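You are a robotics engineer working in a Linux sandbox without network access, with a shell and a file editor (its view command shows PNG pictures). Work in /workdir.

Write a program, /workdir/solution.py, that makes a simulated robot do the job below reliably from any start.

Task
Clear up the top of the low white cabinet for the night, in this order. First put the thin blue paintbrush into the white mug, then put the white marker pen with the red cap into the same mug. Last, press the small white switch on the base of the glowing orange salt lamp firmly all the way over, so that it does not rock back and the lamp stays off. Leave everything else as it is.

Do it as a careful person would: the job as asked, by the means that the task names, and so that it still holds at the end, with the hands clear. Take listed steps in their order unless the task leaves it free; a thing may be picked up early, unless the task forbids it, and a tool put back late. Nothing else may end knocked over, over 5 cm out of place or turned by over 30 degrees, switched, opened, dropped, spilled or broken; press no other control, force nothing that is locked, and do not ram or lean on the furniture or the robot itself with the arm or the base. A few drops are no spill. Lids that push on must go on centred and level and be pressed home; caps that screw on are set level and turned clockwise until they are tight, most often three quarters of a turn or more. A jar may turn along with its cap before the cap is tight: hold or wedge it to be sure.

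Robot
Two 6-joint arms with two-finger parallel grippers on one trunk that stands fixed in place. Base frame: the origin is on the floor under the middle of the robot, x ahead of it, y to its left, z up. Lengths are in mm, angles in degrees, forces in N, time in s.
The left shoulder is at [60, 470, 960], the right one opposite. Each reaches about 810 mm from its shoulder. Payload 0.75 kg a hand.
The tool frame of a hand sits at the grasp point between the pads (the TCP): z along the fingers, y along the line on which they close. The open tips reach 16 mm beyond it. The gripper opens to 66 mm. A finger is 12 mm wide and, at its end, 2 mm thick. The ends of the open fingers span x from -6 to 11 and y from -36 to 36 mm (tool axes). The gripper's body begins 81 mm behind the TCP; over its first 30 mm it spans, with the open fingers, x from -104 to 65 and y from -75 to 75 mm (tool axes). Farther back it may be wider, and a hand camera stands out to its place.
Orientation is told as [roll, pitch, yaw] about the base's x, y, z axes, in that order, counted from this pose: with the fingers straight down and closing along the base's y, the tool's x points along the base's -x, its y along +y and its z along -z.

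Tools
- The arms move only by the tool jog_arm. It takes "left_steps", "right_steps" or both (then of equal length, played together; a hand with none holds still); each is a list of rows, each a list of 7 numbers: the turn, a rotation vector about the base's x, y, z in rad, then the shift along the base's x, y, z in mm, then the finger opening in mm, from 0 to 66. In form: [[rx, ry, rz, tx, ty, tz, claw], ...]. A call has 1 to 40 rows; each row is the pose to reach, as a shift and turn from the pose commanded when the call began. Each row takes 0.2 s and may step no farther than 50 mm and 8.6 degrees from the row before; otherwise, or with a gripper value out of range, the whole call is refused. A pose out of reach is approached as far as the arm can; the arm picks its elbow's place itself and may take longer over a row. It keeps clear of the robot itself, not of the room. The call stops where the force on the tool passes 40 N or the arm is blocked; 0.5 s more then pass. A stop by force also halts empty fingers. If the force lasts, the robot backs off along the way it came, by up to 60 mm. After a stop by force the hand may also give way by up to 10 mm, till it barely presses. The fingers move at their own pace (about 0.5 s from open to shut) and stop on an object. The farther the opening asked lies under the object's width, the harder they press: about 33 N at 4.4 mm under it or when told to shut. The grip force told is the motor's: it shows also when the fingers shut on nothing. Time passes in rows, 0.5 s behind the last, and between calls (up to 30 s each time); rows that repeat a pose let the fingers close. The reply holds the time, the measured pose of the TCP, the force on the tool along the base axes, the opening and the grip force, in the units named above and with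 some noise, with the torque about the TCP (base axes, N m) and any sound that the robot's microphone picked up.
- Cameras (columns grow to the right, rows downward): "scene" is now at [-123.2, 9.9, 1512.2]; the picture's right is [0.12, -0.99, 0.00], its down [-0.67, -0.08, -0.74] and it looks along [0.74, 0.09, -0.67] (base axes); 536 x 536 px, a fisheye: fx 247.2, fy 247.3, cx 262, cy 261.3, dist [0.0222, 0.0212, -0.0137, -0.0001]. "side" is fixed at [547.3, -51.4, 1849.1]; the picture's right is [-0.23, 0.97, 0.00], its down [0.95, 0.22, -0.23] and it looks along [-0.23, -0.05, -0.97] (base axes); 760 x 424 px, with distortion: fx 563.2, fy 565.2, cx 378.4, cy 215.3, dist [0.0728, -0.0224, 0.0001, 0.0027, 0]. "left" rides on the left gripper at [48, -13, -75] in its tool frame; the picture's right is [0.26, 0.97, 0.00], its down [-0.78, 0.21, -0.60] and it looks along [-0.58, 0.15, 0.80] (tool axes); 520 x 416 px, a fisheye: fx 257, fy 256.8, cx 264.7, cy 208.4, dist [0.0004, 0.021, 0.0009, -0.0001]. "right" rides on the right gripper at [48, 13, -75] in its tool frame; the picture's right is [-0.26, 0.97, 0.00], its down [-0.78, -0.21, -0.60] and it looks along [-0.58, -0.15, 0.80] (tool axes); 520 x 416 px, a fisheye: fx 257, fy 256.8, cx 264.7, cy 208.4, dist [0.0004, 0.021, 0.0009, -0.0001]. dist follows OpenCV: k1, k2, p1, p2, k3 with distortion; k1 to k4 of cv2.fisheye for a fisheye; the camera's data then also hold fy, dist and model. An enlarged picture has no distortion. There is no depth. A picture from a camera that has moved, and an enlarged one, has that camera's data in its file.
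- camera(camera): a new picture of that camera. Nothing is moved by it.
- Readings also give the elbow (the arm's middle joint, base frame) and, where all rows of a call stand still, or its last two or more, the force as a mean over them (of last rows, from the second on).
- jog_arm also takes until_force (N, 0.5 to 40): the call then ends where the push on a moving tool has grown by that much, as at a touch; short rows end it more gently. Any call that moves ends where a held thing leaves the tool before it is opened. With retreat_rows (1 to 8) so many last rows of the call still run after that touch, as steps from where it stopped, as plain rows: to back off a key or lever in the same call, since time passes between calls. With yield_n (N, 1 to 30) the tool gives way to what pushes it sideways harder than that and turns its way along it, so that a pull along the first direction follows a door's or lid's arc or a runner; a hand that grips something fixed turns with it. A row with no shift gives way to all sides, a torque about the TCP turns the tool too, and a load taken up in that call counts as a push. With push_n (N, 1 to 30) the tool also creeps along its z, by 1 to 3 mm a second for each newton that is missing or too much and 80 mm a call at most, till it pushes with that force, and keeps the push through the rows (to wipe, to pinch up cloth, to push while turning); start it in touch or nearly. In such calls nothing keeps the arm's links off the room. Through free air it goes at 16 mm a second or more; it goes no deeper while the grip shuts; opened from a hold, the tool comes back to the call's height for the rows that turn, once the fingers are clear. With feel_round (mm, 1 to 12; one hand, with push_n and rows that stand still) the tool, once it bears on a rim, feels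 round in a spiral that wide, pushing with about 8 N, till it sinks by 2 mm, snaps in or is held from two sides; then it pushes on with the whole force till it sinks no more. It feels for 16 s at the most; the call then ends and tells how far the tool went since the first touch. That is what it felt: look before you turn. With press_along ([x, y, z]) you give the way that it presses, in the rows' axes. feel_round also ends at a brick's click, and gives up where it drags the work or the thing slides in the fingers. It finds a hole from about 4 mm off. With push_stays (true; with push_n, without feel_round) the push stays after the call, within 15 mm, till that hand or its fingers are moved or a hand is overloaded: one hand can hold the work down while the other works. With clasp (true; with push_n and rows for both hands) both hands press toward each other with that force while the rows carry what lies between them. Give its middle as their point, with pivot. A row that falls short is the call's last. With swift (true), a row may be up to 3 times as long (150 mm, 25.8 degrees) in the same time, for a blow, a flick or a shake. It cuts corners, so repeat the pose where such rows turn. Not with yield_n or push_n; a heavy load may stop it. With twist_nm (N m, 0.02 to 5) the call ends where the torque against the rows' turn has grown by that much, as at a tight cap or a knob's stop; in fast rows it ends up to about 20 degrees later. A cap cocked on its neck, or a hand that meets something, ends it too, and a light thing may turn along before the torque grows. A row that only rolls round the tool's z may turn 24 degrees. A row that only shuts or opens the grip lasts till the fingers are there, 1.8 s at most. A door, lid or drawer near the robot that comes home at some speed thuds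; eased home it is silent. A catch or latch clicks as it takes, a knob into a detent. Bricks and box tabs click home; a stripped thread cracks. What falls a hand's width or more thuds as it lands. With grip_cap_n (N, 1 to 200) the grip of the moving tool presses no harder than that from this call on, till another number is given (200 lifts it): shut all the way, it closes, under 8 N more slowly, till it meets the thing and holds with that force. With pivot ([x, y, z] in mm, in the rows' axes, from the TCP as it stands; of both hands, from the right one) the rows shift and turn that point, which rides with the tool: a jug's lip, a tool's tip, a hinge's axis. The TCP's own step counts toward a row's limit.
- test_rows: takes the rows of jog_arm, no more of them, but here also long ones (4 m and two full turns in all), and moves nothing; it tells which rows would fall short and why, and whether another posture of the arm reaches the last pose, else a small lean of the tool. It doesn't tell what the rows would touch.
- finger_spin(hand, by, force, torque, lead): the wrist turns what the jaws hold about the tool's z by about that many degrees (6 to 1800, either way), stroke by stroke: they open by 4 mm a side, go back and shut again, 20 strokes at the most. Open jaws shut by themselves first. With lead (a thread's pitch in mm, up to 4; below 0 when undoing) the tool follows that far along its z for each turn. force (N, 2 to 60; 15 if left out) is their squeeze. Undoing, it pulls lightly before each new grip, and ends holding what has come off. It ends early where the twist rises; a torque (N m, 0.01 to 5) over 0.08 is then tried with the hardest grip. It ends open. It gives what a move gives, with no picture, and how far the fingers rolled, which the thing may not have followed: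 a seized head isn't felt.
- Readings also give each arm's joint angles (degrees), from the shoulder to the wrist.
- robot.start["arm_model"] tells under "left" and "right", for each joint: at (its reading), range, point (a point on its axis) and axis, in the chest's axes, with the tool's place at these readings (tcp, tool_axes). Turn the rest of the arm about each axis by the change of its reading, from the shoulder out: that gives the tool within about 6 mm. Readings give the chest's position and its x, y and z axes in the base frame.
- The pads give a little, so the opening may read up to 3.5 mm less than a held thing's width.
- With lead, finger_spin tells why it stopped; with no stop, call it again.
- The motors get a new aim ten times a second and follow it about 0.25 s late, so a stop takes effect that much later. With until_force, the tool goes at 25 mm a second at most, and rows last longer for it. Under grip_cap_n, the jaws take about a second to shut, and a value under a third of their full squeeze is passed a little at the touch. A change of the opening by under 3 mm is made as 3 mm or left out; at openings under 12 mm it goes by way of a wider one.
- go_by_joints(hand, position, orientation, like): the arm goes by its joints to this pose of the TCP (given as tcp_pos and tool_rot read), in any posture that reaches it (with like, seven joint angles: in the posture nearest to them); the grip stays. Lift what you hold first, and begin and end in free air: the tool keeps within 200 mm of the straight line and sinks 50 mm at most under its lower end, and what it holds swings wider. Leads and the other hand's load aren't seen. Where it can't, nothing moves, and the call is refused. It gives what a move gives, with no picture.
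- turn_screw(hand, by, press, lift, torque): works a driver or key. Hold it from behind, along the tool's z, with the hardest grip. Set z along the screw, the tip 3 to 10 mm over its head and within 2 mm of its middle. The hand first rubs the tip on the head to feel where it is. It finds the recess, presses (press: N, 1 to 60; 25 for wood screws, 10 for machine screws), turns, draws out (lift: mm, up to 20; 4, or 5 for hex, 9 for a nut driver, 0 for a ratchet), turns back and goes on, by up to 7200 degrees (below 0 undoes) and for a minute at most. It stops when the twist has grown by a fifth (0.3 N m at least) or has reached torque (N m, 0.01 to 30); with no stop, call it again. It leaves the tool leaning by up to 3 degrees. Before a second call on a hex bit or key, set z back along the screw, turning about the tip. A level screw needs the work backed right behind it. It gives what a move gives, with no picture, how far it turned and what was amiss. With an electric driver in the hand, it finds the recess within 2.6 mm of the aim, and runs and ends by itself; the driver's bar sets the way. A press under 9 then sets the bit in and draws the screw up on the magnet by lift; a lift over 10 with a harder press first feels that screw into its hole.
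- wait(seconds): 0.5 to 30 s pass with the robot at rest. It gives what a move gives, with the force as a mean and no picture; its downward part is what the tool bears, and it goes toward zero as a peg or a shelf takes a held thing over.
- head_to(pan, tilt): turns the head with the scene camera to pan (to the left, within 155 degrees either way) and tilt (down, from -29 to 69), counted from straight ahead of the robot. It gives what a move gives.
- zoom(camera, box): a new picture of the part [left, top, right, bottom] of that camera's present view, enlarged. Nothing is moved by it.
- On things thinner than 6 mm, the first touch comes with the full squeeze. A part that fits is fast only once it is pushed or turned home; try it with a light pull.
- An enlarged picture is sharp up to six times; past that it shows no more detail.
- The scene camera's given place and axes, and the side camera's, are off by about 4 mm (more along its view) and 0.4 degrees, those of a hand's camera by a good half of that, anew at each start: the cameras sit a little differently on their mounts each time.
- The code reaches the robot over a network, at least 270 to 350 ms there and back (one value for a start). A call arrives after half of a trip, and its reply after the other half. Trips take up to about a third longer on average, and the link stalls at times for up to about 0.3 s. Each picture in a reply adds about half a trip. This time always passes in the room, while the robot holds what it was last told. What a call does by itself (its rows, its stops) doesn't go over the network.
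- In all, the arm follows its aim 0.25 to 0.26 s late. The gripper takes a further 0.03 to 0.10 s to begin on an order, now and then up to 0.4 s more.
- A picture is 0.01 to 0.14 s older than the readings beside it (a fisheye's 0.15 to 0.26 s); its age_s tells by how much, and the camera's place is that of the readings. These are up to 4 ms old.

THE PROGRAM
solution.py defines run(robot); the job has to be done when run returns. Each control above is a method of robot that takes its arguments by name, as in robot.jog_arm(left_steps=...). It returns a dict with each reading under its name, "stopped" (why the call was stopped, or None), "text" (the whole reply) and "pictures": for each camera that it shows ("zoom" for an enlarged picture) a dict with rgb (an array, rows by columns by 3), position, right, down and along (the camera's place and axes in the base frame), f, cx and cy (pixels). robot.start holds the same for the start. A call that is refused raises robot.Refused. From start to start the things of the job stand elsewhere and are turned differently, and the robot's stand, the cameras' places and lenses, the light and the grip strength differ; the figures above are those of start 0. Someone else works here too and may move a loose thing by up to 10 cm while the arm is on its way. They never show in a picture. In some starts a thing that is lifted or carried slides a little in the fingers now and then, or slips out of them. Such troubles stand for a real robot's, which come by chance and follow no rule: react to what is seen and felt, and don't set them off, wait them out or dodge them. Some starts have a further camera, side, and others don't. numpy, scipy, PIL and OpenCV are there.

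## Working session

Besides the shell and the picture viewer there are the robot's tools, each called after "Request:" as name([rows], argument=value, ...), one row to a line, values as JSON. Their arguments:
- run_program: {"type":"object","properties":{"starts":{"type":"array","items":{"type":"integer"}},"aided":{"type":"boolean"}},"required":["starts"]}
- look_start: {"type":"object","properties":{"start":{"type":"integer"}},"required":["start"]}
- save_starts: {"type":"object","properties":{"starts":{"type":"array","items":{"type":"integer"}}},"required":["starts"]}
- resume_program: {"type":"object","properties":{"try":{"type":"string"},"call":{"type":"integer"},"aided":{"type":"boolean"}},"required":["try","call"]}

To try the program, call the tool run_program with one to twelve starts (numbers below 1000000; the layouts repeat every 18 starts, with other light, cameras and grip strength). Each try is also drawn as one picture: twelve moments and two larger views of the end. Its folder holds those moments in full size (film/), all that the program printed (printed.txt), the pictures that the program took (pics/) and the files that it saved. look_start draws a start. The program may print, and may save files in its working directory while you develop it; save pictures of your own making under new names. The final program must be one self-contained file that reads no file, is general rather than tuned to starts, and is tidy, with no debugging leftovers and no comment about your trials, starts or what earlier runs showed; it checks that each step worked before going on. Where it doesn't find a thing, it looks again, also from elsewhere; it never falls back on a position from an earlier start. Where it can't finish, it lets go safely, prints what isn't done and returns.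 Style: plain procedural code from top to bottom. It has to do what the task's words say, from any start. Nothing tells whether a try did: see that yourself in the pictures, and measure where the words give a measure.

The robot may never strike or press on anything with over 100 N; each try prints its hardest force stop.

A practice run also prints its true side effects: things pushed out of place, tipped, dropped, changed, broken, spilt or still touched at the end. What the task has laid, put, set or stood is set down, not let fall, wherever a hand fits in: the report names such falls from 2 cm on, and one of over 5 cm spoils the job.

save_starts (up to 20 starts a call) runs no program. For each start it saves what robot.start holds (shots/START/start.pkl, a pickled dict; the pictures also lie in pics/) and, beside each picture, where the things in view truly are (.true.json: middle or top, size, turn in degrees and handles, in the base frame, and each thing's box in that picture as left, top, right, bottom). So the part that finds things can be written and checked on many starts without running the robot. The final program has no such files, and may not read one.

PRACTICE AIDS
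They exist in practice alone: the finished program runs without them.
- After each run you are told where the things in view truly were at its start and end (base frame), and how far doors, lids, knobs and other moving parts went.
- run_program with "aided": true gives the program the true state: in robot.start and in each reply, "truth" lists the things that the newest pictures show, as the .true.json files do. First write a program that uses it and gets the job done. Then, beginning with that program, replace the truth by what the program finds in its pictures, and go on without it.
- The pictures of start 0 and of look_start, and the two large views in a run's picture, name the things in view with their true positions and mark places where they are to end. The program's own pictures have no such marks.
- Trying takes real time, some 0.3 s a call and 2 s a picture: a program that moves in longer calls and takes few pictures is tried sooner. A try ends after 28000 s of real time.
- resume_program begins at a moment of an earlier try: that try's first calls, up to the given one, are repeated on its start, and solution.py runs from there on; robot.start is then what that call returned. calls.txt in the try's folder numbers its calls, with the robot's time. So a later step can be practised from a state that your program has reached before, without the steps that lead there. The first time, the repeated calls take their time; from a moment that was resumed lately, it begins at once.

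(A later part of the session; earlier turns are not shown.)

```bash
cd /workdir && cat src/d_arm.py src/e_plan.py src/f_move.py
```

```text
# ---------------------------------------------------------------- the arms' geometry

def shoulder(hand):
    return xyz(60, -470 * SIDE[hand], 960)


def forward(hand, joints):
    """The TCP, the tool's axes and the elbow at these joint angles."""
    swing, lean, bend, twist, pitch, roll = np.moveaxis(joints, -1, 0)
    base = turn_z(SIDE[hand] * swing)
    elbow = shoulder(hand) + UPPER_ARM * (base @ turn_y(lean + ELBOW_BEND))[..., 2]
    forearm = base @ turn_y(lean + bend)
    axes = forearm @ turn_z(SIDE[hand] * twist) @ turn_y(pitch) @ turn_z(SIDE[hand] * roll)
    return elbow + FOREARM * forearm[..., 2] + HAND * axes[..., 2], axes, elbow


def inverse(hand, place, axes):
    """The joint angles for a tool pose.  Out of reach, the elbow's angle lies beyond its limit."""
    x, y, z = np.moveaxis(place - HAND * axes[..., 2] - shoulder(hand), -1, 0)
    span = np.sqrt(x * x + y * y + z * z)
    lean = np.degrees(np.arctan2(np.hypot(x, y), z)
                      - np.arccos(np.clip((UPPER_ARM ** 2 + span ** 2 - FOREARM ** 2) / (2 * UPPER_ARM * span), -1, 1)))
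    bend = np.degrees(np.arccos(np.clip((span ** 2 - UPPER_ARM ** 2 - FOREARM ** 2) / (2 * UPPER_ARM * FOREARM), -1, 1)))
    swing = np.degrees(np.arctan2(y, x))
    wrist = np.swapaxes(turn_z(swing) @ turn_y(lean + bend), -1, -2) @ axes
    twist, pitch, roll = np.degrees([np.arctan2(wrist[..., 1, 2], wrist[..., 0, 2]), np.arccos(np.clip(wrist[..., 2, 2], -1, 1)),
                                     np.arctan2(wrist[..., 2, 1], -wrist[..., 2, 0])])
    bend = bend + ELBOW_BEND - np.maximum(span - UPPER_ARM - FOREARM, 0) / 2
    return np.stack([SIDE[hand] * swing, lean - ELBOW_BEND, bend, SIDE[hand] * twist, pitch, SIDE[hand] * roll], -1)


def hand_balls(hand, opening):
    """Balls (x, y, z, radius) in the tool frame that cover the hand.  The first six are the finger ends."""
    fingers = [(x, side * (opening / 2 + y), z, radius)
               for x, y, z, radius in [(0, 1, 11, 5), (1, 3, -3, 9), (0, 6, -22, 15), (-13, 9, -46, 15), (13, 9, -46, 15), (0, 10, -68, 22)]
               for side in (-1, 1)]
    rail = [(-4, y, -92, 25) for y in (-58, -20, 20, 58)]
    cameras = [(-83, 0, -112, 30), (-45, 0, -120, 22), (58, 16 * SIDE[hand], -85, 14)]
    return np.array(fingers + rail + cameras + [(0, 0, z, 40) for z in (-130, -165, -200)])


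def rod_points(kind, rods, count):
    return rods[..., None, :3] + np.linspace(-0.5, 0.5, count)[:, None] * RODS[kind]["length"] * rods[..., None, 3:]


def carried(hold, place, axes):
    """Where the rod is, given its pose in the tool frame (the hold) and the tool's pose."""
    return np.concatenate([place + turned(axes, hold[..., :3]), turned(axes, hold[..., 3:])], -1)


def tool_pose(hold, rod, toward):
    """The tool pose that puts the held rod there, with the fingers pointing as nearly `toward` as they can."""
    axes = frame(rod[..., 3:], toward) @ np.swapaxes(frame(hold[..., 3:], UP), -1, -2)
    return rod[..., :3] - turned(axes, hold[..., :3]), axes


def hold_of(kind, station, tilt, flip):
    """The hold on a lying rod, taken `station` from its middle with the finger tips on the top."""
    cos, sin = np.cos(np.radians(tilt)), np.sin(np.radians(tilt))
    axis = xyz(flip * cos, 0, sin)
    between_pads = xyz(0, 0, TIP_Z + (TIP_HALF_WIDTH * abs(sin) - RODS[kind]["radius"]) / cos)
    return np.concatenate([between_pads - np.asarray(station)[..., None] * axis, axis], -1)


def lying_pose(hold, rod, bank):
    """The tool pose on a lying rod, with the hand banked about the rod by that angle."""
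    return tool_pose(hold, rod, np.tan(np.radians(bank))[..., None] * np.cross(UP, rod[..., 3:]) - UP)


# ---------------------------------------------------------------- planning

def obstacles(world, apart_from=None):
    """Capsules (start, end, radius) round everything that stands or lies on the top."""
    def posts(spots, low, high, radius):
        return [(xyz(x, y, low), xyz(x, y, high), radius) for x, y in np.reshape(spots, (-1, 3))[:, :2]]
    capsules = posts(lamp_middle(world["tab"]), TOP_Z, LAMP_TOP - LAMP_BASE, LAMP_BASE)
    capsules += posts(world["tall"], TOP_Z, TALL_TOP, 25)
    capsules += posts(world["mug"] + 36 * heading(np.arange(0, 360, 30)), TOP_Z, MUG_RIM - 3, 3)
    capsules += posts(world["handle"], TOP_Z, MUG_RIM - 22, 12)
    if apart_from != "switch":
        capsules += posts(world["tab"], TOP_Z, TAB_Z - 8, 17)
    for kind, rod in world["rods"].items():
        if kind != apart_from:
            capsules.append((*rod_points(kind, rod, 2), RODS[kind]["radius"]))
    return [np.array(column) for column in zip(*capsules)]


def room_round(world, things, points):
    """How far each point is from the things, the walls and the robot's base plate."""
    starts, ends, radii = things
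    local = (points - world["top"] * [1, 1, 0]) @ turn_z(world["top"][2])
    return np.minimum.reduce([(segment_distances(points, starts, ends) - radii).min(-1),
                              SILL_X - local[..., 0], local[..., 1] - SIDE_WALL_Y,
                              (abs(points - PLATE_MIDDLE) - PLATE_HALF).max(-1)])


def risk(margin):
    """A cost that is 1 where a margin is used up and fades as it grows to the error expected (margin 1)."""
    return np.exp(-3 * np.maximum(margin, 0)) - 3 * np.minimum(margin, 0)


def joints_risk(world, things, hand, joints, opening, load=None, watched=None):
    """The risk of a posture: joint limits, what the hand and its load (kind, hold) come near, a blocked view."""
    place, axes, elbow = forward(hand, joints)
    balls = hand_balls(hand, opening)
    wrist = place - HAND * axes[..., 2]
    points = np.concatenate([place[..., None, :] + balls[:, :3] @ np.swapaxes(axes, -1, -2),
                             wrist[..., None, :] + np.array([[0.2], [0.5]]) * (elbow - wrist)[..., None, :]], -2)
    radii = np.append(balls[:, 3], [35, 35])
    error = 8 + 0.08 * np.minimum(np.linalg.norm(points - place[..., None, :], axis=-1), 200)
    total = (risk(np.minimum(joints - JOINT_LOW, JOINT_HIGH - joints).min(-1) / 14)
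             + risk(((room_round(world, things, points) - radii) / error).min(-1) * 0.7)
             + risk(((points[..., 2] - TOP_Z - radii) / error)[..., 6:].min(-1)))
    if watched is not None:
        sight = segment_distances(points, np.broadcast_to(world["eye"], watched.shape), watched).min(-1)
        total = total + risk((sight - radii).min(-1) / 30)
    if load is not None:
        kind, hold = load
        points = rod_points(kind, carried(hold, place, axes), 9)
        total = total + risk((room_round(world, things, points).min(-1) - RODS[kind]["radius"]) / 15)
    return total


def line_risk(world, things, hand, places, axes, opening, load=None, watched=None):
    """The worst risk on the way through these places, which the tool passes without turning."""
    joints = inverse(hand, np.array(places), axes)
    flipping = np.maximum(abs(np.diff(joints, axis=0)).max((0, -1)) - 50, 0) / 30
    return joints_risk(world, things, hand, joints, opening, load, watched).max(0) + flipping


def lying_risk(world, things, hand, kind, hold, rod, bank):
    place, axes = lying_pose(hold, rod, bank)
    return line_risk(world, things, hand, [place, place + HOVER * UP], axes, RODS[kind]["opening"])


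def mug_poses(world, kind, hold, end, way):
    """The tool's places over the mug and down in it, and its axes.

    A way holds the fingers' heading, the rod's lean along and across that, and its offset from the mug's axis.
    """
    facing, lean, side_lean, x, y = np.moveaxis(way, -1, 0)
    slope = np.tan(np.radians(lean))[..., None] * heading(facing) + np.tan(np.radians(side_lean))[..., None] * heading(facing + 90)
    above = world["mug"] + xyz(x, y, MUG_GAP)
    foot = world["mug"] + xyz(x, y, MUG_FLOOR - MUG_RIM) - slope * (MUG_RIM - MUG_FLOOR) / 2
    rising = unit(slope + UP)
    rod = np.concatenate([foot + rising * RODS[kind]["length"] / 2, -end * rising], -1)
    place, axes = tool_pose(hold, rod, heading(facing))
    return place + above - foot, place, axes


def mug_risk(world, things, hand, kind, hold, end, way):
    over, inside, axes = mug_poses(world, kind, hold, end, way)
    places = [over, 0.7 * over + 0.3 * inside, 0.35 * over + 0.65 * inside, inside]
    return (line_risk(world, things, hand, places, axes, 2 * RODS[kind]["radius"], (kind, hold))
            + line_risk(world, things, hand, [inside, inside + retreat(axes)], axes, RODS[kind]["opening"]) / 2
            + joints_risk(world, things, hand, inverse(hand, over, axes), 10, watched=world["mug"] + xyz(0, 0, [MUG_GAP, 70])) / 2
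            + 0.1 * (((way[..., 1] - RODS[kind]["lean"]) / 12) ** 2 + (way[..., 2] / 15) ** 2)
            + np.maximum(np.hypot(way[..., 3], way[..., 4]) + RODS[kind]["radius"] - MUG_INNER, 0))


def retreat(axes):
    return 25 * UP - 50 * axes[..., 2]


def grip_risk(tilt, bank):
    """A slanted hand holds a lying rod less surely."""
    return 0.1 * ((tilt / 32) ** 4 + (bank / 8) ** 2)


def way_guesses(world, hand, kind, count):
    x, y, _ = world["mug"] - shoulder(hand)
    return cloud([np.degrees(np.arctan2(y, x)), RODS[kind]["lean"], 0, 0, 0], [70, 6, 4, 8, 8], count)


def top_station(kind, end):
    return -end * (RODS[kind]["length"] / 2 - RODS[kind]["grip_from_top"])


def plan_direct(world, kind, hand, end, flip):
    """The best way for one hand to pick the rod up and stand it in the mug on the given end."""
    things = obstacles(world, kind)

    def score(p):
        tilt, bank = np.clip(p[:, 0], -60, 60), p[:, 1]
        hold = hold_of(kind, top_station(kind, end), tilt, flip)
        return -(grip_risk(tilt, bank) + lying_risk(world, things, hand, kind, hold, world["rods"][kind], bank)
                 + mug_risk(world, things, hand, kind, hold, end, p[:, 2:]))
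    guesses = np.hstack([cloud([20 * end, 0], [18, 5], 400), way_guesses(world, hand, kind, 400)])
    p, value = maximise(score, guesses, [3, 1, 6, 2, 2, 2, 2], 15)
    return {"hand": hand, "hold": hold_of(kind, top_station(kind, end), p[0], flip), "bank": p[1], "end": end,
            "risk": 0.03 * (end > 0) - value}


def lying_at(kind, spots):
    return np.concatenate([xyz(spots[..., 0], spots[..., 1], TOP_Z + RODS[kind]["radius"]), heading(spots[..., 2])], -1)


def spot_risk(world, things, kind, rod):
    """How unsafe a place is for a rod to lie: near an edge, a thing or anything else that hides the wood."""
    points = rod_points(kind, rod, 9)
    strip = points[..., None, :] + np.array([[-18], [0], [18]]) * np.cross(UP, rod[..., None, None, 3:])
    strip = strip.reshape(*rod.shape[:-1], -1, 3)
    vacated = segment_distances(strip, *rod_points(kind, world["rods"][kind], 2)[:, None])[..., 0] < 25
    covered = np.where(vacated, 0, 1 - seen(world["view"], world["view"]["wood"], strip))
    return (risk(edge_room(world["top"], points).min(-1) / 60) + risk(room_round(world, things, points).min(-1) / 50)
            + 3 * covered.mean(-1))


def plan_relay(world, kind, hand, flip, taker, end, taker_flip):
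    """The best way for one hand to lay the rod where the taker can pick it up for the mug."""
    things = obstacles(world, kind)
    half = RODS[kind]["length"] / 2

    def score(p):
        station, tilt, bank, lay_bank, taker_tilt, taker_bank = np.clip(p[:, :6], -60, 60).T
        laid = lying_at(kind, p[:, 6:9])
        hold, taker_hold = hold_of(kind, station, tilt, flip), hold_of(kind, top_station(kind, end), taker_tilt, taker_flip)
        return -(grip_risk(tilt, bank) + grip_risk(0, lay_bank) / 2 + grip_risk(taker_tilt, taker_bank) + 0.2 * (station / half) ** 2
                 + lying_risk(world, things, hand, kind, hold, world["rods"][kind], bank)
                 + lying_risk(world, things, hand, kind, hold, laid, lay_bank) + spot_risk(world, things, kind, laid)
                 + lying_risk(world, things, taker, kind, taker_hold, laid, taker_bank)
                 + mug_risk(world, things, taker, kind, taker_hold, end, p[:, 9:]))
    cells = top_cells(world["top"], 20)
    spots = xyz(*cells[RNG.integers(len(cells), size=6000), :2].T, RNG.uniform(0, 360, 6000))
    laid = lying_at(kind, spots)
    remoteness = np.maximum(*(np.linalg.norm(laid[:, :3] - shoulder(h), axis=1) for h in (hand, taker)))
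    spots = spots[np.argsort(spot_risk(world, things, kind, laid) + np.maximum(remoteness - 600, 0) / 100)[:300]]
    guesses = np.hstack([cloud([0, 0, 0, 0, 20 * end, 0], [15, 20, 3, 3, 12, 3], 900), np.tile(spots, (3, 1)),
                         way_guesses(world, taker, kind, 900)])
    p, value = maximise(score, guesses, [6, 5, 2, 2, 5, 2, 10, 15, 8, 10, 2, 2, 2, 2], 35)
    return {"hand": hand, "hold": hold_of(kind, p[0], p[1], flip), "bank": p[2], "laid": lying_at(kind, p[6:9]), "lay bank": p[3],
            "risk": RELAY_RISK - value}


def plan_pick(world, kind):
    """The least risky plan for a lying rod: straight to the mug, or by way of a better place on the top."""
    def distance(hand, place):
        return np.linalg.norm(place[:3] - shoulder(hand))
    taker = min(SIDE, key=lambda hand: distance(hand, world["mug"]))
    ends = RODS[kind]["lower_ends"]
    plans = [plan_direct(world, kind, taker, end, flip) for end in ends for flip in (-1, 1)]
    if min(plan["risk"] for plan in plans) > 2 * RELAY_RISK:
        plans += [plan_relay(world, kind, hand, flip, taker, ends[0], taker_flip)
                  for hand in SIDE if distance(hand, world["rods"][kind]) < 760 for flip in (-1, 1) for taker_flip in (-1, 1)]
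    REPORT("plans", kind, np.array([plan["risk"] for plan in plans]))
    return min(plans, key=lambda plan: plan["risk"])


def plan_way(world, kind, hand, hold, end):
    """The best way into the mug for a rod that is in the hand."""
    things = obstacles(world, kind)
    now = joints_of(world, hand)

    def score(ways):
        over, _, axes = mug_poses(world, kind, hold, end, ways)
        return -mug_risk(world, things, hand, kind, hold, end, ways) - abs(inverse(hand, over, axes) - now).sum(-1) / 4000
    way, value = maximise(score, way_guesses(world, hand, kind, 1000), [6, 2, 2, 2, 2])
    REPORT("way", way, round(-value, 2))
    if -value > MOST_RISK:
        raise Trouble(f"there is no safe way to bring the {kind} into the mug")
    return way


def switch_pose(tab, side, pitch):
    """The tool pose with the open fingers astride the knob: the far one on the tab, the one that pushes a little higher."""
    bank = Rotation.from_rotvec(side * np.radians(5) * heading(tab[2])).as_matrix()
    axes = bank @ turn_z(tab[2] + 180) @ turn_y(-pitch) @ FINGERS_DOWN
    corner = placed(tab, xyz(5, [side * KNOB_TRAVEL / 2], TAB_Z + 1))[0]
    return corner - axes @ [TIP_HALF_WIDTH, 0, TIP_Z], axes


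def plan_switch(world):
    """The hand and the slant of its fingers that are best for the switch."""
    things = obstacles(world, "switch")
    choices = []
    for hand in SIDE:
        for pitch in np.arange(35.0, 56, 5):
            place, axes = switch_pose(world["tab"], world["side"], pitch)
            danger = line_risk(world, things, hand, [place + HOVER * unit(UP - axes[:, 2]), place - 25 * axes[:, 2]], axes, SWITCH_OPENING)
            choices.append((danger + abs(pitch - 45) / 100, hand, pitch))
    REPORT("switch plan", min(choices))
    return min(choices)[1:]


def plan_path(world, hand, goal, load):
    """A path of joint angles round the things.  A load is kept low and over the top."""
    things, start = obstacles(world, load and load[0]), joints_of(world, hand)
    share = np.linspace(0, 1, 30)[:, None]

    def paths(bends):
        return (start + share * (goal - start) + np.sin(np.pi * share) * bends[..., None, :6]
                + np.sin(2 * np.pi * share) * bends[..., None, 6:])

    def score(bends):
        joints = paths(bends)
        place, axes, _ = forward(hand, joints)
        risks = joints_risk(world, things, hand, joints, world["opening"][hand], load) + risk((place[..., 2] - TOP_Z - TIP_Z) / 30)
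        if load:
            rod = carried(load[1], place, axes)
            risks += (risk((rod_points(load[0], rod, 2)[..., 2].min(-1) - TOP_Z) / 30) + (rod[..., 2] - TOP_Z) / 1500
                      + 0.15 * ramp(edge_room(world["top"], rod[..., :3]), 140, -40))
        return -(risks + risks ** 2).mean(-1) - 2e-5 * (bends ** 2).sum(-1)
    bends, value = maximise(score, np.vstack([np.zeros(12), cloud(np.zeros(12), np.repeat([18, 7], 6), 300)]), 2, 15)
    REPORT("path", hand, round(-value, 2), "worst", round(joints_risk(world, things, hand, paths(bends), world["opening"][hand], load).max(), 2), bends)
    return paths(bends)



# ---------------------------------------------------------------- moving

def pose_of(world, hand):
    turn = Rotation.from_euler("xyz", world["reply"][hand + "_tool_rot"], degrees=True)
    return np.array(world["reply"][hand + "_tcp_pos"]), turn.as_matrix() @ FINGERS_DOWN


def joints_of(world, hand):
    return inverse(hand, *pose_of(world, hand))


def jog(robot, world, hand, rows):
    world["reply"] = robot.jog_arm(**{hand + "_steps": [[*map(float, row), float(world["opening"][hand])] for row in rows]})
    if world["reply"]["stopped"]:
        world["trail"][hand] = np.zeros(6)
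        raise Trouble(f"the {hand} arm stopped: {world['reply']['stopped']}")


def set_fingers(robot, world, hand, opening):
    """Open or shut the fingers, and tell how wide they stand then."""
    world["opening"][hand] = opening
    jog(robot, world, hand, np.zeros((3, 6)))
    return world["reply"][hand + "_gripper_width"]


def follow(robot, world, hand, path, pace=1.0):
    """Lead the arm through these joint angles.  Each joint trails its aim by its friction, so the aims run ahead."""
    path = np.vstack([joints_of(world, hand), path])
    places, axes, _ = forward(hand, path)
    turns = np.degrees(Rotation.from_matrix(axes[1:] @ np.swapaxes(axes[:-1], 1, 2)).magnitude())
    length = np.append(0, np.cumsum(np.maximum(np.linalg.norm(np.diff(places, axis=0), axis=1) / 22, turns / 4.5) / pace + 1e-6))
    marks = np.linspace(0, length[-1], int(length[-1]) + 2)
    path = np.stack([np.interp(marks, length, angles) for angles in path.T], -1)
    trails = [world["trail"][hand]]
    for step in np.diff(path, axis=0):
        trails.append(np.clip(trails[-1] + step / 0.25, -1, 1))
    world["trail"][hand] = trails[-1]
    places, axes, _ = forward(hand, path + JOINT_LAG * trails)
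    for first in range(0, len(path) - 1, 40):
        rows = slice(first + 1, first + 41)
        jog(robot, world, hand, np.hstack([Rotation.from_matrix(axes[rows] @ axes[first].T).as_rotvec(), places[rows] - places[first]]))


def shift_by(robot, world, hand, shift, pace=0.5):
    place, axes = pose_of(world, hand)
    follow(robot, world, hand, inverse(hand, np.linspace(place, place + shift, 6)[1:], axes), pace)


def move_to(robot, world, hand, place, axes, within=2.0):
    """Go straight to a pose near by, and correct until the readings agree."""
    for _ in range(4):
        path = inverse(hand, np.linspace(pose_of(world, hand)[0], place, 4)[1:], axes)
        if (path < JOINT_LOW).any() or (path > JOINT_HIGH).any() or abs(path[-1] - joints_of(world, hand)).max() > 100:
            raise Trouble(f"the {hand} arm can't reach its place")
        follow(robot, world, hand, path, 0.6)
        REPORT("  move", pose_of(world, hand)[0] - place)
        if np.linalg.norm(pose_of(world, hand)[0] - place) < within:
            break


def travel(robot, world, hand, place, axes, load=None):
    follow(robot, world, hand, plan_path(world, hand, inverse(hand, place, axes), load))
    REPORT("  travel", pose_of(world, hand)[0] - place)


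def feel_along(robot, world, hand, way, expected, most):
    """Creep along the way (a shift for each mm) till the hand stalls, or by `most` mm.  Tells how far it got.

    Force readings are swamped by the joints' friction, so a touch is told by the hand staying behind its aim.
    """
    start = pose_of(world, hand)[0]
    gone = behind = 0.0
    while gone < most:
        step = 7 if expected - gone > 18 and not behind else 3
        shift_by(robot, world, hand, step * way)
        gain = (pose_of(world, hand)[0] - start) @ way / (way @ way) - gone
        gone, behind = gone + gain, behind + step - gain if gain < 0.65 * step else 0.0
        REPORT("  feel", round(expected - gone, 1), round(gain, 1), pose_of(world, hand)[0] - start - gone * way, world["reply"][hand + "_contact_force"])
        if behind > 4.5 and gain < 0.8 or behind > 9:
            jog(robot, world, hand, [[0, 0, 0, *(2 - behind) * way]])
            break
    return gone


def sink(robot, world, hand, goal, beyond):
    """Sink toward the goal, and that much beyond it, till something bears the hand.  Tells how far over the goal it ends."""
    down = goal - pose_of(world, hand)[0]
    shift_by(robot, world, hand, 8 * down / -down[2])
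    height = pose_of(world, hand)[0][2] - goal[2]
    return height - feel_along(robot, world, hand, down / -down[2], height, height + beyond)


def park_place(hand):
    return xyz(220, -450 * SIDE[hand], 1090)


def park(robot, world):
    """Take both hands out of the head camera's view of the top."""
    for hand in SIDE:
        if np.linalg.norm(pose_of(world, hand)[0] - park_place(hand)) < 40:
            continue
        if "tall" in world:
            travel(robot, world, hand, park_place(hand), FINGERS_DOWN)
        else:
            follow(robot, world, hand, np.linspace(joints_of(world, hand), inverse(hand, park_place(hand), FINGERS_DOWN), 30))
```

```bash
cd /workdir && cat src/g_look.py src/h_steps.py src/i_run.py; cat dev/build.py dev/wrap.py dev/show.py
```

```text
# ---------------------------------------------------------------- looking

def camera_view(robot, camera):
    return with_masks(robot.camera(camera=camera)["pictures"][camera])


def scene_zoom(robot, world, points):
    """An enlarged picture of the head camera that takes in these points."""
    pixels, size = project(world["wide"], points), world["wide"]["rgb"].shape[0]
    width = int(min(np.ptp(pixels, axis=0).max(), size / 2))
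    left, top = np.clip((pixels.min(0) + pixels.max(0) - width) / 2, 0, size - 1 - width).astype(int).tolist()
    pic = robot.zoom(camera="scene", box=[left, top, left + width, top + width])["pictures"]["zoom"]
    return {**pic, "position": pic["position"] + world["shift"]}


def face_cabinet(robot, world):
    """Turn the head to the lit lamp and find the cabinet top under it."""
    for pan in (0, 40, -40, 0):
        robot.head_to(pan=pan, tilt=HEAD_TILT)
        pic = camera_view(robot, "scene")
        lamp = find_glow(pic)
        if lamp is None:
            continue
        x, y, _ = lamp - pic["position"]
        robot.head_to(pan=float(np.degrees(np.arctan2(y, x))), tilt=HEAD_TILT)
        world["wide"] = camera_view(robot, "scene")
        world["eye"] = world["wide"]["position"]
        world["top"] = find_top(world["wide"], cloud(lamp * [1, 1, 0], [80, 150, 45], 5000))
        if world["top"] is not None:
            return
    raise Trouble("the cabinet with the lit lamp is not to be seen")


def survey(robot, world):
    """Find everything on the top afresh, with the hands out of the way."""
    park(robot, world)
    thirds = [placed(world["top"], xyz(*grid([-220, 200], [y - 190, y + 190], [TOP_Z]))) for y in (-300, 0, 300)]
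    pic = world["view"] = with_masks(stitched([scene_zoom(robot, world, np.vstack([part, part[2:] + 130 * UP])) for part in thirds]))
    top, glow = find_top(pic, cloud(world["top"], [8, 8, 1], 200)), find_glow(pic)
    if top is None or (glow is None and "tab" not in world):
        raise Trouble("the cabinet with the lit lamp is not to be seen")
    switch = find_switch(pic, lamp_middle(world["tab"]) if glow is None else glow, top[2] + 180)
    mug = find_mug(pic, top_cells(top, 3))
    if switch is None or mug is None:
        raise Trouble("the lamp's switch or the mug is not to be seen")
    world.setdefault("side", np.sign(switch[4]))
    world.update(top=top, tab=switch[:3], lamp_off=glow is None and switch[4] * world["side"] < -2, mug=mug,
                 handle=find_handle(pic, mug), tall=find_tall_things(pic, top, mug, switch[:3]), rods={}, in_mug=set())
    for kind in RODS:
        (lying, lying_fit), (standing, standing_fit) = find_lying(pic, kind, top, mug), find_standing(pic, kind, mug)
        REPORT("survey", kind, "lying", lying, round(lying_fit, 2), "standing", standing, round(standing_fit, 2))
        if standing_fit > max(lying_fit, 0.25):
            world["rods"][kind] = standing
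            world["in_mug"].add(kind)
        elif lying_fit > 0.3:
            world["rods"][kind] = lying
    REPORT(MARK("survey", pic, np.vstack([mug] + [rod_points(k, r, 8) for k, r in world["rods"].items()]), mug + 37 * heading(np.arange(0, 360, 30))))


def correct_scene(world, error):
    """The hand camera sees things that much off from where the head camera put them."""
    shift = world["shift"] + error * [1, 1, 0]
    change = shift * min(1, 25 / (np.linalg.norm(shift) + 1e-9)) - world["shift"]
    for place in [world[name] for name in ("shift", "top", "tab", "mug", "handle", "tall")] + list(world["rods"].values()):
        place[..., :2] += change[:2]


# ---------------------------------------------------------------- the steps

def pick_up(robot, world, kind, plan):
    """Take the lying rod, steering by the hand camera."""
    hand, hold, rod = plan["hand"], plan["hold"], world["rods"][kind]
    set_fingers(robot, world, hand, RODS[kind]["opening"])
    place, axes = lying_pose(hold, rod, plan["bank"])
    travel(robot, world, hand, place + HOVER * UP, axes)
    station = -hold[:3] @ hold[3:]
    for look in range(4):
        found, fit = find_lying(camera_view(robot, hand), kind, world["top"], slack=1.0)
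        REPORT("look", kind, found, round(fit, 2))
        if fit < 0.2:
            raise Trouble(f"the {kind} is no longer where it lay")
        found = np.append(*level_at(kind, found, station))
        error = found[:3] - rod[:3] + station * (found[3:] - rod[3:])
        REPORT("  error", error, round(angle_between(found[3:], rod[3:]), 1))
        if np.linalg.norm(error) > 40 or angle_between(found[3:], rod[3:]) > 18:
            raise Trouble(f"the {kind} has been moved")
        if look == 0:
            correct_scene(world, error)
        rod = world["rods"][kind] = found
        place, axes = lying_pose(hold, rod, plan["bank"])
        move_to(robot, world, hand, place + 25 * UP, axes)
        if look > 0 and np.linalg.norm(np.cross(error, rod[3:])) < 6:
            break
    height = sink(robot, world, hand, place, 16)
    if height > 16:
        raise Trouble(f"the fingers met something over the {kind}")
    world["held"] = {"hand": hand, "kind": kind, "hold": hold, "home": (rod, plan["bank"])}
    width = set_fingers(robot, world, hand, 0)
    REPORT("grip", kind, "height", round(height, 1), "width", width)
    check_grip(world)
    shift_by(robot, world, hand, LIFT * UP)
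    REPORT("lifted", world["reply"][hand + "_gripper_width"])
    check_grip(world)


def level_at(kind, rod, station):
    """The middle and axis of the rod laid level on the top, keeping its point at `station` in place."""
    axis = unit(rod[3:] * [1, 1, 0])
    x, y, _ = rod[:3] + station * (rod[3:] - axis)
    return xyz(x, y, TOP_Z + RODS[kind]["radius"]), axis


def holding(world):
    held = world["held"]
    return held is not None and world["reply"][held["hand"] + "_gripper_width"] > 0.4 * RODS[held["kind"]]["radius"]


def check_grip(world):
    if not holding(world):
        raise Trouble(f"the {world['held']['kind']} is not in the fingers")


def lay_down(robot, world, rod, bank):
    """Lay the held rod there on the top, and lift the hand off it."""
    hand, kind, hold = (world["held"][key] for key in ("hand", "kind", "hold"))
    place, axes = lying_pose(hold, rod, bank)
    travel(robot, world, hand, place + LIFT * UP, axes, (kind, hold))
    check_grip(world)
    move_to(robot, world, hand, place + 25 * UP, axes, 4)
    sink(robot, world, hand, place, 16)
    world["held"], world["rods"][kind] = None, rod
    set_fingers(robot, world, hand, RODS[kind]["opening"])
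    shift_by(robot, world, hand, HOVER * UP)


def mug_view(robot, world):
    """A close picture of the mug and what hangs over it, and where the mug stands in it."""
    pic = with_masks(scene_zoom(robot, world, world["mug"] + xyz(*grid([-130, 130], [-150, 150], [-30, 90]))))
    cells = top_cells(world["top"], 3)
    return pic, find_mug(pic, cells[np.linalg.norm((cells - world["mug"])[:, :2], axis=1) < 130])


def line_up(robot, world, end):
    """Hang the held rod over the mug, steering by the head camera.  Tells the tool's move down to the mug's floor."""
    hand, kind, hold = (world["held"][key] for key in ("hand", "kind", "hold"))
    way = None
    for look in range(8):
        if way is None:
            way = plan_way(world, kind, hand, hold, end)
            over, inside, axes = mug_poses(world, kind, hold, end, way)
            down = inside - over
            travel(robot, world, hand, over + 20 * UP, axes, (kind, hold))
        move_to(robot, world, hand, over, axes, 3)
        check_grip(world)
        pic, mug = mug_view(robot, world)
        REPORT("mug moved", None if mug is None else mug - world["mug"])
        if mug is None:
            raise Trouble("the mug is no longer to be seen")
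        if np.linalg.norm(mug - world["mug"]) > 15:
            world["mug"], world["handle"], way = mug, find_handle(pic, mug), None
            continue
        tip, fit = find_held(pic, kind, hold, end, *pose_of(world, hand))
        error = mug + xyz(*way[3:], MUG_GAP) - tip
        REPORT("held", "expected", carried(hold, *pose_of(world, hand)), "fit", round(fit, 2), "tip error", error)
        REPORT("handcam", robot.camera(camera=hand) and "")
        if fit < 0.25:
            raise Trouble(f"the {kind} is not to be seen in the hand")
        if np.linalg.norm(error[:2]) < 7:
            return down + error
        over = pose_of(world, hand)[0] + error
    raise Trouble(f"the {kind} won't line up with the mug")


def stand_in_mug(robot, world, end):
    """Set the held rod on the mug's floor, and let go once it is seen to be inside."""
    hand, kind, hold = (world["held"][key] for key in ("hand", "kind", "hold"))
    down = line_up(robot, world, end)
    over, axes = pose_of(world, hand)
    height = sink(robot, world, hand, over + down, 20)
    pic, mug = mug_view(robot, world)
    REPORT("in mug", round(height, 1), mug)
    if height > 25 or shows_before_mug(pic, kind, world["mug"]):
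        move_to(robot, world, hand, over, axes, 5)
        raise Trouble(f"the {kind} didn't go into the mug")
    world["held"], world["rods"][kind] = None, carried(hold, *pose_of(world, hand))
    set_fingers(robot, world, hand, RODS[kind]["opening"])
    shift_by(robot, world, hand, retreat(axes))


def push_switch(robot, world):
    """Set the fingers astride the knob, steering by the hand camera, and push it over against its stop."""
    hand, pitch = plan_switch(world)
    set_fingers(robot, world, hand, SWITCH_OPENING)
    place, axes = switch_pose(world["tab"], world["side"], pitch)
    away = unit(UP - axes[:, 2])
    travel(robot, world, hand, place + HOVER * away, axes)
    for look in range(4):
        switch = find_switch(camera_view(robot, hand), lamp_middle(world["tab"]), world["tab"][2], slack=1.0)
        if switch is None:
            raise Trouble("the hand camera doesn't show the switch")
        error = (switch[:3] - world["tab"]) * [1, 1, 0]
        correct_scene(world, error)
        world["tab"] = switch[:3]
        place, axes = switch_pose(world["tab"], world["side"], pitch)
        place += switch[3] * UP
        move_to(robot, world, hand, place + (24 * UP if look else 32 * away), axes)
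        if look > 0 and np.linalg.norm(error) < 4:
            break
    height = sink(robot, world, hand, place, 12)
    REPORT("switch touch", round(height, 1), robot.camera(camera=hand) and "")
    push = -world["side"] * heading(world["tab"][2] + 90)
    feel_along(robot, world, hand, push, 0, SWITCH_OPENING / 2 + KNOB_TRAVEL)
    REPORT("switch pushed", robot.camera(camera=hand) and "")
    shift_by(robot, world, hand, HOVER * away - 8 * push)


def move_rod(robot, world, kind):
    if kind not in world["rods"]:
        raise Trouble(f"the {kind} is not to be seen")
    plan = plan_pick(world, kind)
    REPORT("plan", plan)
    if plan["risk"] > MOST_RISK:
        raise Trouble(f"the {kind} lies where no hand can take it safely")
    pick_up(robot, world, kind, plan)
    if "laid" in plan:
        lay_down(robot, world, plan["laid"], plan["lay bank"])
    else:
        stand_in_mug(robot, world, plan["end"])


def back_off(robot, world):
    """After trouble: lay down what is still held, and lift the hands clear."""
    if holding(world):
        lay_down(robot, world, *world["held"]["home"])
    world["held"] = None
    for hand in SIDE:
        if world["opening"][hand] == 0:
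            set_fingers(robot, world, hand, 30)
        if pose_of(world, hand)[0][2] < TOP_Z + HOVER:
            shift_by(robot, world, hand, LIFT * UP)


def steps_left(world):
    return [kind for kind in RODS if kind not in world["in_mug"]] + ([] if world["lamp_off"] else ["switch"])


def run(robot):
    world = {"reply": robot.start, "shift": np.zeros(3), "held": None, "in_mug": set(), "lamp_off": False,
             "trail": {hand: np.zeros(6) for hand in SIDE}, "opening": {hand: robot.start[hand + "_gripper_width"] for hand in SIDE}}
    park(robot, world)
    face_cabinet(robot, world)
    for attempt in range(8):
        try:
            survey(robot, world)
            if not steps_left(world):
                break
            if steps_left(world)[0] == "switch":
                push_switch(robot, world)
            else:
                move_rod(robot, world, steps_left(world)[0])
        except Trouble as trouble:
            print(trouble)
            back_off(robot, world)
    park(robot, world)
    print("left:", steps_left(world))
import glob,sys,re
src=''.join(open(f).read() for f in sorted(glob.glob('/workdir/src/[a-x]_*.py')))
if 'final' in sys.argv:
    src=''.join(l for l in src.splitlines(True) if not l.lstrip().startswith('REPORT('))
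    src=re.sub(r'\n{4,}','\n\n\n',src).rstrip()+'\n'
else:
    for f in sys.argv[1:]: src+='\n'+open(f).read()
    src+=open('/workdir/dev/wrap.py').read()
compile(src,'solution.py','exec'); open('/workdir/solution.py','w').write(src); print(len(src.splitlines()),'lines')


# ---- development wrapper
import time as _time, pickle as _pickle, traceback as _tb
np.set_printoptions(precision=2, suppress=True, linewidth=220)
_S = {"n": 0, "pics": 0, "clock": 0}
_log = open("log.txt", "w")
def REPORT(*a):
    _log.write("[%d p%d %.0fs] " % (_S["n"], _S["pics"], _S["clock"]) + " ".join(str(x) for x in a) + "\n"); _log.flush()
def MARK(name, pic, *sets):
    im = np.ascontiguousarray(pic["rgb"][..., ::-1])
    for pts, col in zip(sets, [(0, 255, 0), (255, 0, 255), (0, 255, 255)]):
        for u, v in project(pic, np.reshape(pts, (-1, 3))):
            if abs(u) < 5000 and abs(v) < 5000: cv2.circle(im, (int(round(u * 4)), int(round(v * 4))), 6, col, -1, shift=2)
    cv2.imwrite("m%03d_%s.png" % (_S["n"], name), im)
    _pickle.dump({k: v for k, v in pic.items() if k == "rgb" or np.ndim(v) < 2}, open("m%03d_%s.pkl" % (_S["n"], name), "wb"))
    return ""
_print = print
def print(*a):
    REPORT("PRINT", *a); _print(*a)
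class _Robot:
    def __init__(self, robot):
        self._r = robot; self.start = robot.start; self.Refused = robot.Refused
    def __getattr__(self, name):
        f = getattr(self._r, name)
        def call(**kw):
            r = f(**kw); _S["n"] += 1; _S["clock"] = r.get("clock", _S["clock"])
            _S["pics"] += len(r.get("pictures") or {})
            odd = [l for l in r["text"].split("\n") if any(w in l for w in ("reach", "sound", "heard", "thud", "click", "stop"))]
            if odd: REPORT("TEXT", name, odd)
            if r.get("truth") and r.get("pictures"):
                REPORT("    truth", [(t["name"], t["centre"], t.get("yaw"), t.get("now")) for t in r["truth"] if t["name"] in ("art brush", "marker pen", "mug", "lamp switch")])
            return r
        return call
_run = run
def run(robot):
    t = _time.time()
    try:
        _run(_Robot(robot))
    except Exception:
        REPORT(_tb.format_exc()); _print("CRASH", _tb.format_exc()[-600:])
    _print("calls", _S["n"], "pics", _S["pics"], "sim %.0f s real %.0f s" % (_S["clock"], _time.time() - t))
import sys,re,glob
"""show.py RUN [-f] : compact log"""
d=glob.glob('/workdir/runs/'+sys.argv[1]+'*')[0]; full='-f' in sys.argv; last=None
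for l in open(d+'/log.txt'):
    l=l.rstrip()
    if 'truth' in l:
        t=eval(l[l.index('truth')+6:]); s=' '.join('%s%s%s'%(n.split()[-1][:5],[int(v) for v in c],int(y) if y is not None else now) for n,c,y,now in t)
        if s!=last: print('      T',s)
        last=s; continue
    if not full and re.search(r'\]\s+(move|feel|travel|mug fit|path|handcam|lifted|plan \{)',l): continue
    print(re.sub(r'\s+',' ',l)[:190])
```

```bash
cd /workdir && awk '/switch plan/{f=1} f' runs/013_start2/log.txt | cut -c1-200 | grep -v truth | head -150
```

```text
[167 p30 261s] switch plan (np.float64(0.12817214276461342), 'left', np.float64(45.0))
[168 p30 265s] path left 0.01 worst 0.04 [ 1.33 -0.97  0.72 -0.32 -1.97  1.5  -1.21  1.33 -1.85 -0.09 -3.74  0.23]
[169 p30 273s]   travel [  2.     1.8  -15.09]
[170 p31 273s] switch [579.03  15.93 180.29  -2.85  -4.93] 0.86
[171 p31 276s]   move [-0.69  0.98 -1.39]
[172 p32 276s] switch [579.11  17.5  179.1   -3.66  -4.97] 0.79
[173 p32 278s]   move [-0.9  -0.43 -1.24]
[175 p32 280s]   feel 12.1 3.9 [0.25 0.53 0.02] [-16.3, 20.9, 6.8]
[176 p32 281s]   feel 9.8 2.3 [0.15 0.68 0.02] [-16.0, 19.8, 6.3]
[177 p32 282s]   feel 7.3 2.6 [0.25 0.13 0.01] [-17.7, 19.6, 7.5]
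[178 p32 284s]   feel 6.8 0.4 [ 1.04 -0.37  0.03] [-14.6, 17.3, 8.0]
[179 p32 285s]   feel 6.8 0.0 [ 1.93 -1.18  0.05] [-17.4, 18.1, 10.9]
[181 p33 286s] switch touch 6.8 
[182 p33 287s]   feel 0.0 -0.0 [ 0.1 -0.   0. ] [-1.3, 2.0, 5.6]
[183 p33 289s]   feel -0.0 0.0 [-0.5   0.01  0.1 ] [-12.4, 20.2, 7.2]
[185 p34 290s] switch pushed 
[186 p34 292s] path left 0.01 worst 0.1 [ 0.62 -2.26  0.82  0.82 -1.56 -0.03  1.13 -2.32 -0.03 -0.16  2.07 -0.03]
[187 p34 300s]   travel [ 4.2 -5.2 28.2]
[190 p37 300s] switch [578.87  17.81 179.84   0.    -4.77] 0.92
[190 p37 300s] mug fit 0.77
[190 p37 300s] survey brush lying [ 791.19 -277.8   744.7     0.99   -0.14    0.  ] 0.52 standing [ 636.72 -236.39  837.55    0.63   -0.      0.78] 0.69
[190 p37 300s] survey marker lying [ 680.89 -272.64  749.     -0.86    0.51    0.  ] 0.19 standing [ 601.21 -257.22  815.71    0.23   -0.04   -0.97] 0.43
[190 p37 300s] 
[190 p37 300s] switch plan (np.float64(0.280523135915467), 'left', np.float64(50.0))
[191 p37 305s] path left 0.01 worst 0.08 [ 0.84 -2.23 -0.17  1.4  -1.91  0.15 -0.61  3.21 -0.38 -0.34 -3.7   0.65]
[192 p37 313s]   travel [ -2.5    3.54 -14.96]
[193 p38 313s] switch [579.35  16.25 179.48  -3.38  -4.99] 0.84
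[194 p38 315s]   move [ 1.65  1.68 -0.53]
[195 p38 316s]   move [ 1.55 -0.02 -0.63]
[196 p39 316s] switch [582.72  18.33 179.4   -4.78  -4.18] 0.75
[197 p39 318s]   move [-0.96  1.63 -1.35]
[198 p39 320s]   move [-0.36 -0.87 -0.75]
[200 p39 322s]   feel 14.0 1.9 [ 0.77 -0.17  0.01] [-2.5, 2.7, 5.3]
[201 p39 323s]   feel 13.5 0.5 [ 1.06 -0.39  0.  ] [1.2, -1.4, 5.2]
[202 p39 324s]   feel 11.2 2.3 [0.73 0.22 0.02] [2.5, -4.1, 5.2]
[203 p39 325s]   feel 7.8 3.4 [ 0.57 -0.2   0.  ] [-16.0, 17.6, 9.8]
[204 p39 326s]   feel 7.7 0.1 [ 1.37 -0.51  0.  ] [-13.4, 17.5, 10.6]
[205 p39 327s]   feel 7.7 0.1 [ 1.87 -0.91 -0.01] [-13.5, 15.7, 11.6]
[207 p40 328s] switch touch 7.7 
[208 p40 330s]   feel -1.4 1.4 [-1.39  0.01  0.3 ] [-15.5, 22.2, 9.4]
[209 p40 331s]   feel -5.4 4.0 [-3.04  0.03  0.1 ] [-15.2, 21.2, 9.4]
[210 p40 332s] TEXT jog_arm ['left hand out of reach, approached as far as the arm can: row 1 (row 1: joint 2 at its end (1 is at the shoulder); short by 4.0 mm and 0.0 degrees)']
[210 p40 332s]   feel -7.0 1.6 [-3.53  0.04  0.  ] [-15.4, 21.6, 9.5]
[211 p40 333s]   feel -7.2 0.2 [-3.72  0.04  0.  ] [-15.1, 22.1, 10.0]
[212 p40 334s] TEXT jog_arm ['left hand out of reach, approached as far as the arm can: row 1 (row 1: joint 2 at its end (1 is at the shoulder); short by 5.0 mm and 0.0 degrees)']
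[212 p40 334s]   feel -7.4 0.2 [-3.72  0.04  0.  ] [-14.2, 20.7, 9.7]
[214 p41 335s] switch pushed 
[215 p41 338s] path left 0.01 worst 0.07 [ 1.72 -1.31  0.24  0.33 -1.52 -1.89  0.06 -3.88 -1.06 -0.15  3.03 -0.22]
[216 p41 346s]   travel [ 2.3 -4.  25.4]
[219 p44 346s] switch [582.78  18.1  179.97   0.    -4.87] 0.93
[219 p44 346s] mug fit 0.57
[219 p44 346s] survey brush lying [ 793.27 -276.97  744.7     0.99   -0.13   -0.  ] 0.51 standing [ 639.21 -235.51  838.2     0.62    0.      0.78] 0.7
[219 p44 346s] survey marker lying [ 696.19 -286.02  749.      0.9    -0.43    0.  ] 0.14 standing [ 602.43 -258.53  816.07    0.2    -0.06   -0.98] 0.44
[219 p44 346s] 
[219 p44 346s] switch plan (np.float64(0.31481306954948973), 'left', np.float64(50.0))
[220 p44 351s] path left 0.01 worst 0.09 [ 0.87 -2.25 -0.81 -0.17 -1.81 -0.23 -0.93  5.32  0.71  0.41 -3.89  0.47]
[221 p44 359s]   travel [  0.39   2.13 -17.76]
[222 p45 359s] switch [580.03  16.6  179.93  -3.65  -4.98] 0.83
[223 p45 361s]   move [ 0.1   0.36 -0.26]
[224 p46 361s] switch [580.26  17.48 178.57  -3.79  -4.74] 0.76
[225 p46 363s]   move [ 0.14  0.48 -0.83]
[227 p46 366s]   feel 14.8 0.2 [ 0.5   0.1  -0.01] [3.9, -5.8, 3.6]
[228 p46 367s]   feel 14.1 0.7 [ 0.51  0.22 -0.01] [-5.1, 4.9, 5.8]
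[230 p47 368s] switch touch 14.1 
[231 p47 370s]   feel -0.8 0.8 [-1.28  0.03 -0.1 ] [-15.5, 21.8, 6.2]
[232 p47 371s]   feel -6.2 5.3 [-2.75  0.07 -1.2 ] [-15.2, 21.1, 6.6]
[233 p47 372s]   feel -9.8 3.6 [-2.76  0.07 -0.6 ] [-15.6, 22.6, 6.5]
[234 p47 373s]   feel -11.9 2.1 [-3.    0.08 -1.3 ] [-16.6, 24.0, 6.7]
[235 p47 374s]   feel -14.9 3.0 [-3.43  0.09 -1.6 ] [-15.3, 23.0, 7.2]
[236 p47 375s]   feel -16.2 1.3 [-3.7   0.09 -0.6 ] [-15.9, 24.7, 7.4]
[237 p47 376s] TEXT jog_arm ['left hand out of reach, approached as far as the arm can: row 1 (row 1: joint 2 at its end (1 is at the shoulder); short by 5.0 mm and 0.0 degrees)']
[237 p47 376s]   feel -16.3 0.1 [-3.69  0.09 -0.6 ] [-15.8, 21.8, 6.7]
[239 p48 377s] switch pushed 
[240 p48 380s] path left 0.01 worst 0.08 [ 0.65 -1.96  0.6   0.18 -1.18 -0.15  0.05 -2.6   0.53  1.48  2.51 -0.28]
[241 p48 388s]   travel [ 3.8 -5.3 28.1]
[244 p51 388s] switch [580.18  17.77 179.93   0.    -4.7 ] 0.92
[244 p51 388s] mug fit 0.61
[244 p51 388s] survey brush lying [ 793.25 -277.97  744.7     0.99   -0.14   -0.  ] 0.5 standing [ 638.68 -236.58  837.55    0.63   -0.      0.78] 0.69
[244 p51 388s] survey marker lying [ 691.07 -290.25  749.      0.94   -0.33   -0.  ] 0.15 standing [ 603.1  -258.1   815.66    0.23   -0.05   -0.97] 0.42
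[244 p51 388s] 
[244 p51 388s] switch plan (np.float64(0.29479661212221187), 'left', np.float64(50.0))
[245 p51 393s] path left 0.01 worst 0.08 [-0.76 -2.23  0.25  0.57 -2.7  -0.41 -1.65  2.68  0.6  -0.52 -4.26  0.88]
[246 p51 401s]   travel [ -4.6    1.94 -17.06]
[247 p52 401s] switch [579.16  16.22 178.93  -2.74  -5.  ] 0.87
[248 p52 403s]   move [ 2.8   0.51 -1.27]
[249 p52 404s]   move [-0.7   3.31 -9.17]
[250 p52 405s]   move [-0.4  -2.09 -0.17]
[251 p52 406s]   move [-1.6  -0.19 -0.37]
[252 p53 406s] switch [581.29  17.59 179.01  -4.01  -4.  ] 0.76
[253 p53 408s]   move [0.54 2.48 9.59]
[254 p53 410s]   move [1.84 0.08 0.19]
[256 p53 412s]   feel 14.3 3.4 [-0.34 -0.69  0.03] [-14.1, 18.2, 6.5]
[257 p53 413s]   feel 13.9 0.3 [ 0.39 -1.59 -0.02] [0.4, -0.8, 4.4]
[258 p53 414s]   feel 9.3 4.6 [-0.86 -1.47  0.07] [-8.3, 12.1, 6.4]
[259 p53 415s]   feel 7.0 2.3 [-0.79 -1.27  0.06] [-13.5, 18.3, 7.8]
[260 p53 416s]   feel 7.1 -0.1 [-0.09 -1.97  0.01] [-14.4, 18.0, 9.0]
[261 p53 417s]   feel 6.8 0.2 [ 0.83 -3.07 -0.05] [-7.8, 10.4, 9.1]
[263 p54 418s] switch touch 6.8 
[264 p54 420s]   feel -2.5 2.5 [ 0.14 -0.    0.3 ] [-15.0, 21.0, 9.0]
[265 p54 421s]   feel -5.1 2.6 [-0.91  0.02  0.4 ] [-14.6, 21.9, 9.7]
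[266 p54 422s] TEXT jog_arm ['left hand out of reach, approached as far as the arm can: row 1 (row 1: joint 2 at its end (1 is at the shoulder); short by 3.0 mm and 0.0 degrees)']
[266 p54 422s]   feel -5.2 0.1 [-0.81  0.01  0.4 ] [-15.2, 20.7, 8.6]
[267 p54 423s]   feel -5.4 0.2 [-0.61  0.01  0.3 ] [-3.4, 6.7, 7.3]
[269 p55 424s] switch pushed 
[270 p55 427s] path left 0.01 worst 0.09 [ 0.42 -0.59  0.69 -0.74 -0.56 -0.9   0.49 -4.38  1.    0.38  3.1  -1.42]
[271 p55 435s]   travel [ 4.8 -3.1 25. ]
[274 p58 435s] switch [581.39  17.32 179.85   0.    -4.03] 0.91
[274 p58 435s] mug fit 0.72
[274 p58 435s] survey brush lying [ 793.06 -278.01  744.7     0.99   -0.13    0.  ] 0.51 standing [ 638.54 -236.63  837.55    0.63   -0.      0.78] 0.7
[274 p58 435s] survey marker lying [ 675.06 -290.62  749.     -0.96    0.28    0.  ] 0.22 standing [ 601.63 -259.62  815.98    0.2    -0.06   -0.98] 0.44
[274 p58 435s] 
[274 p58 435s] switch plan (np.float64(0.30713864054945145), 'left', np.float64(50.0))
[275 p58 440s] path left 0.01 worst 0.09 [ 0.63 -2.51  0.73  0.61 -1.52  0.01 -1.76  3.37 -0.33  0.16 -5.   -0.2 ]
[276 p58 448s]   travel [ -1.72   4.63 -11.26]
[277 p59 448s] switch [579.56  16.69 178.74  -4.29  -3.84] 0.84
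[278 p59 450s]   move [-0.91  2.67 -4.51]
[279 p59 451s]   move [ 1.89 -2.13  1.59]
[280 p59 452s]   move [-0.71  1.47 -5.81]
[281 p59 453s]   move [-0.61  1.47 -5.21]
[282 p60 453s] switch [579.19  16.43 179.55  -2.3   -4.32] 0.7
[283 p60 455s]   move [ 0.58 -3.24  8.78]
[284 p60 456s]   move [-0.12 -0.24  2.98]
[285 p60 458s]   move [-0.62  0.96 -3.02]
[286 p60 459s]   move [ 1.88 -2.34  4.88]
[288 p60 461s]   feel 10.1 9.7 [-0.87  1.81  0.2 ] [1.0, -2.7, 4.2]
[289 p60 462s]   feel 6.8 3.3 [-0.95  1.85  0.21] [1.9, -4.3, 4.6]
[290 p60 464s]   feel 4.9 1.8 [-0.84  2.3   0.24] [1.8, -3.2, 4.5]
[291 p60 465s]   feel 5.0 -0.0 [-0.34  2.2   0.2 ] [-4.0, 4.1, 8.5]
[292 p60 466s]   feel 5.1 -0.1 [0.46 1.61 0.1 ] [-5.1, 5.9, 10.4]
[294 p61 467s] switch touch 5.1 
[295 p61 469s]   feel -1.8 1.8 [ 0.21 -0.   -0.1 ] [-14.8, 20.3, 7.9]
[296 p61 470s]   feel -6.7 4.9 [-1.45  0.01  0.3 ] [-16.6, 21.8, 7.8]
[297 p61 471s]   feel -10.2 3.5 [-2.02  0.02 -0.1 ] [-14.6, 23.7, 8.0]
[298 p61 473s] TEXT jog_arm ['heard: click']
[298 p61 473s]   feel -12.1 1.9 [-3.81  0.03 -2.5 ] [-4.3, 5.5, 4.0]
[299 p61 474s] TEXT jog_arm ['left hand out of reach, approached as far as the arm can: row 1 (row 1: joint 2 at its end (1 is at the shoulder); short by 4.0 mm and 0.0 degrees)']
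[299 p61 474s]   feel -12.1 0.0 [-3.91  0.03 -2.7 ] [-3.5, 5.9, 5.7]
[300 p61 475s]   feel -12.2 0.1 [-3.9   0.03 -2.7 ] [-15.8, 24.2, 7.3]
[302 p62 476s] switch pushed 
[303 p62 478s] path left 0.01 worst 0.09 [ 0.6  -2.72  0.07 -0.27 -3.04  0.7   1.11 -3.87 -0.39  0.05  2.57  0.47]
[304 p62 487s]   travel [ 3.8 -2.6 23.7]
[304 p62 487s] PRINT left: ['switch']
```

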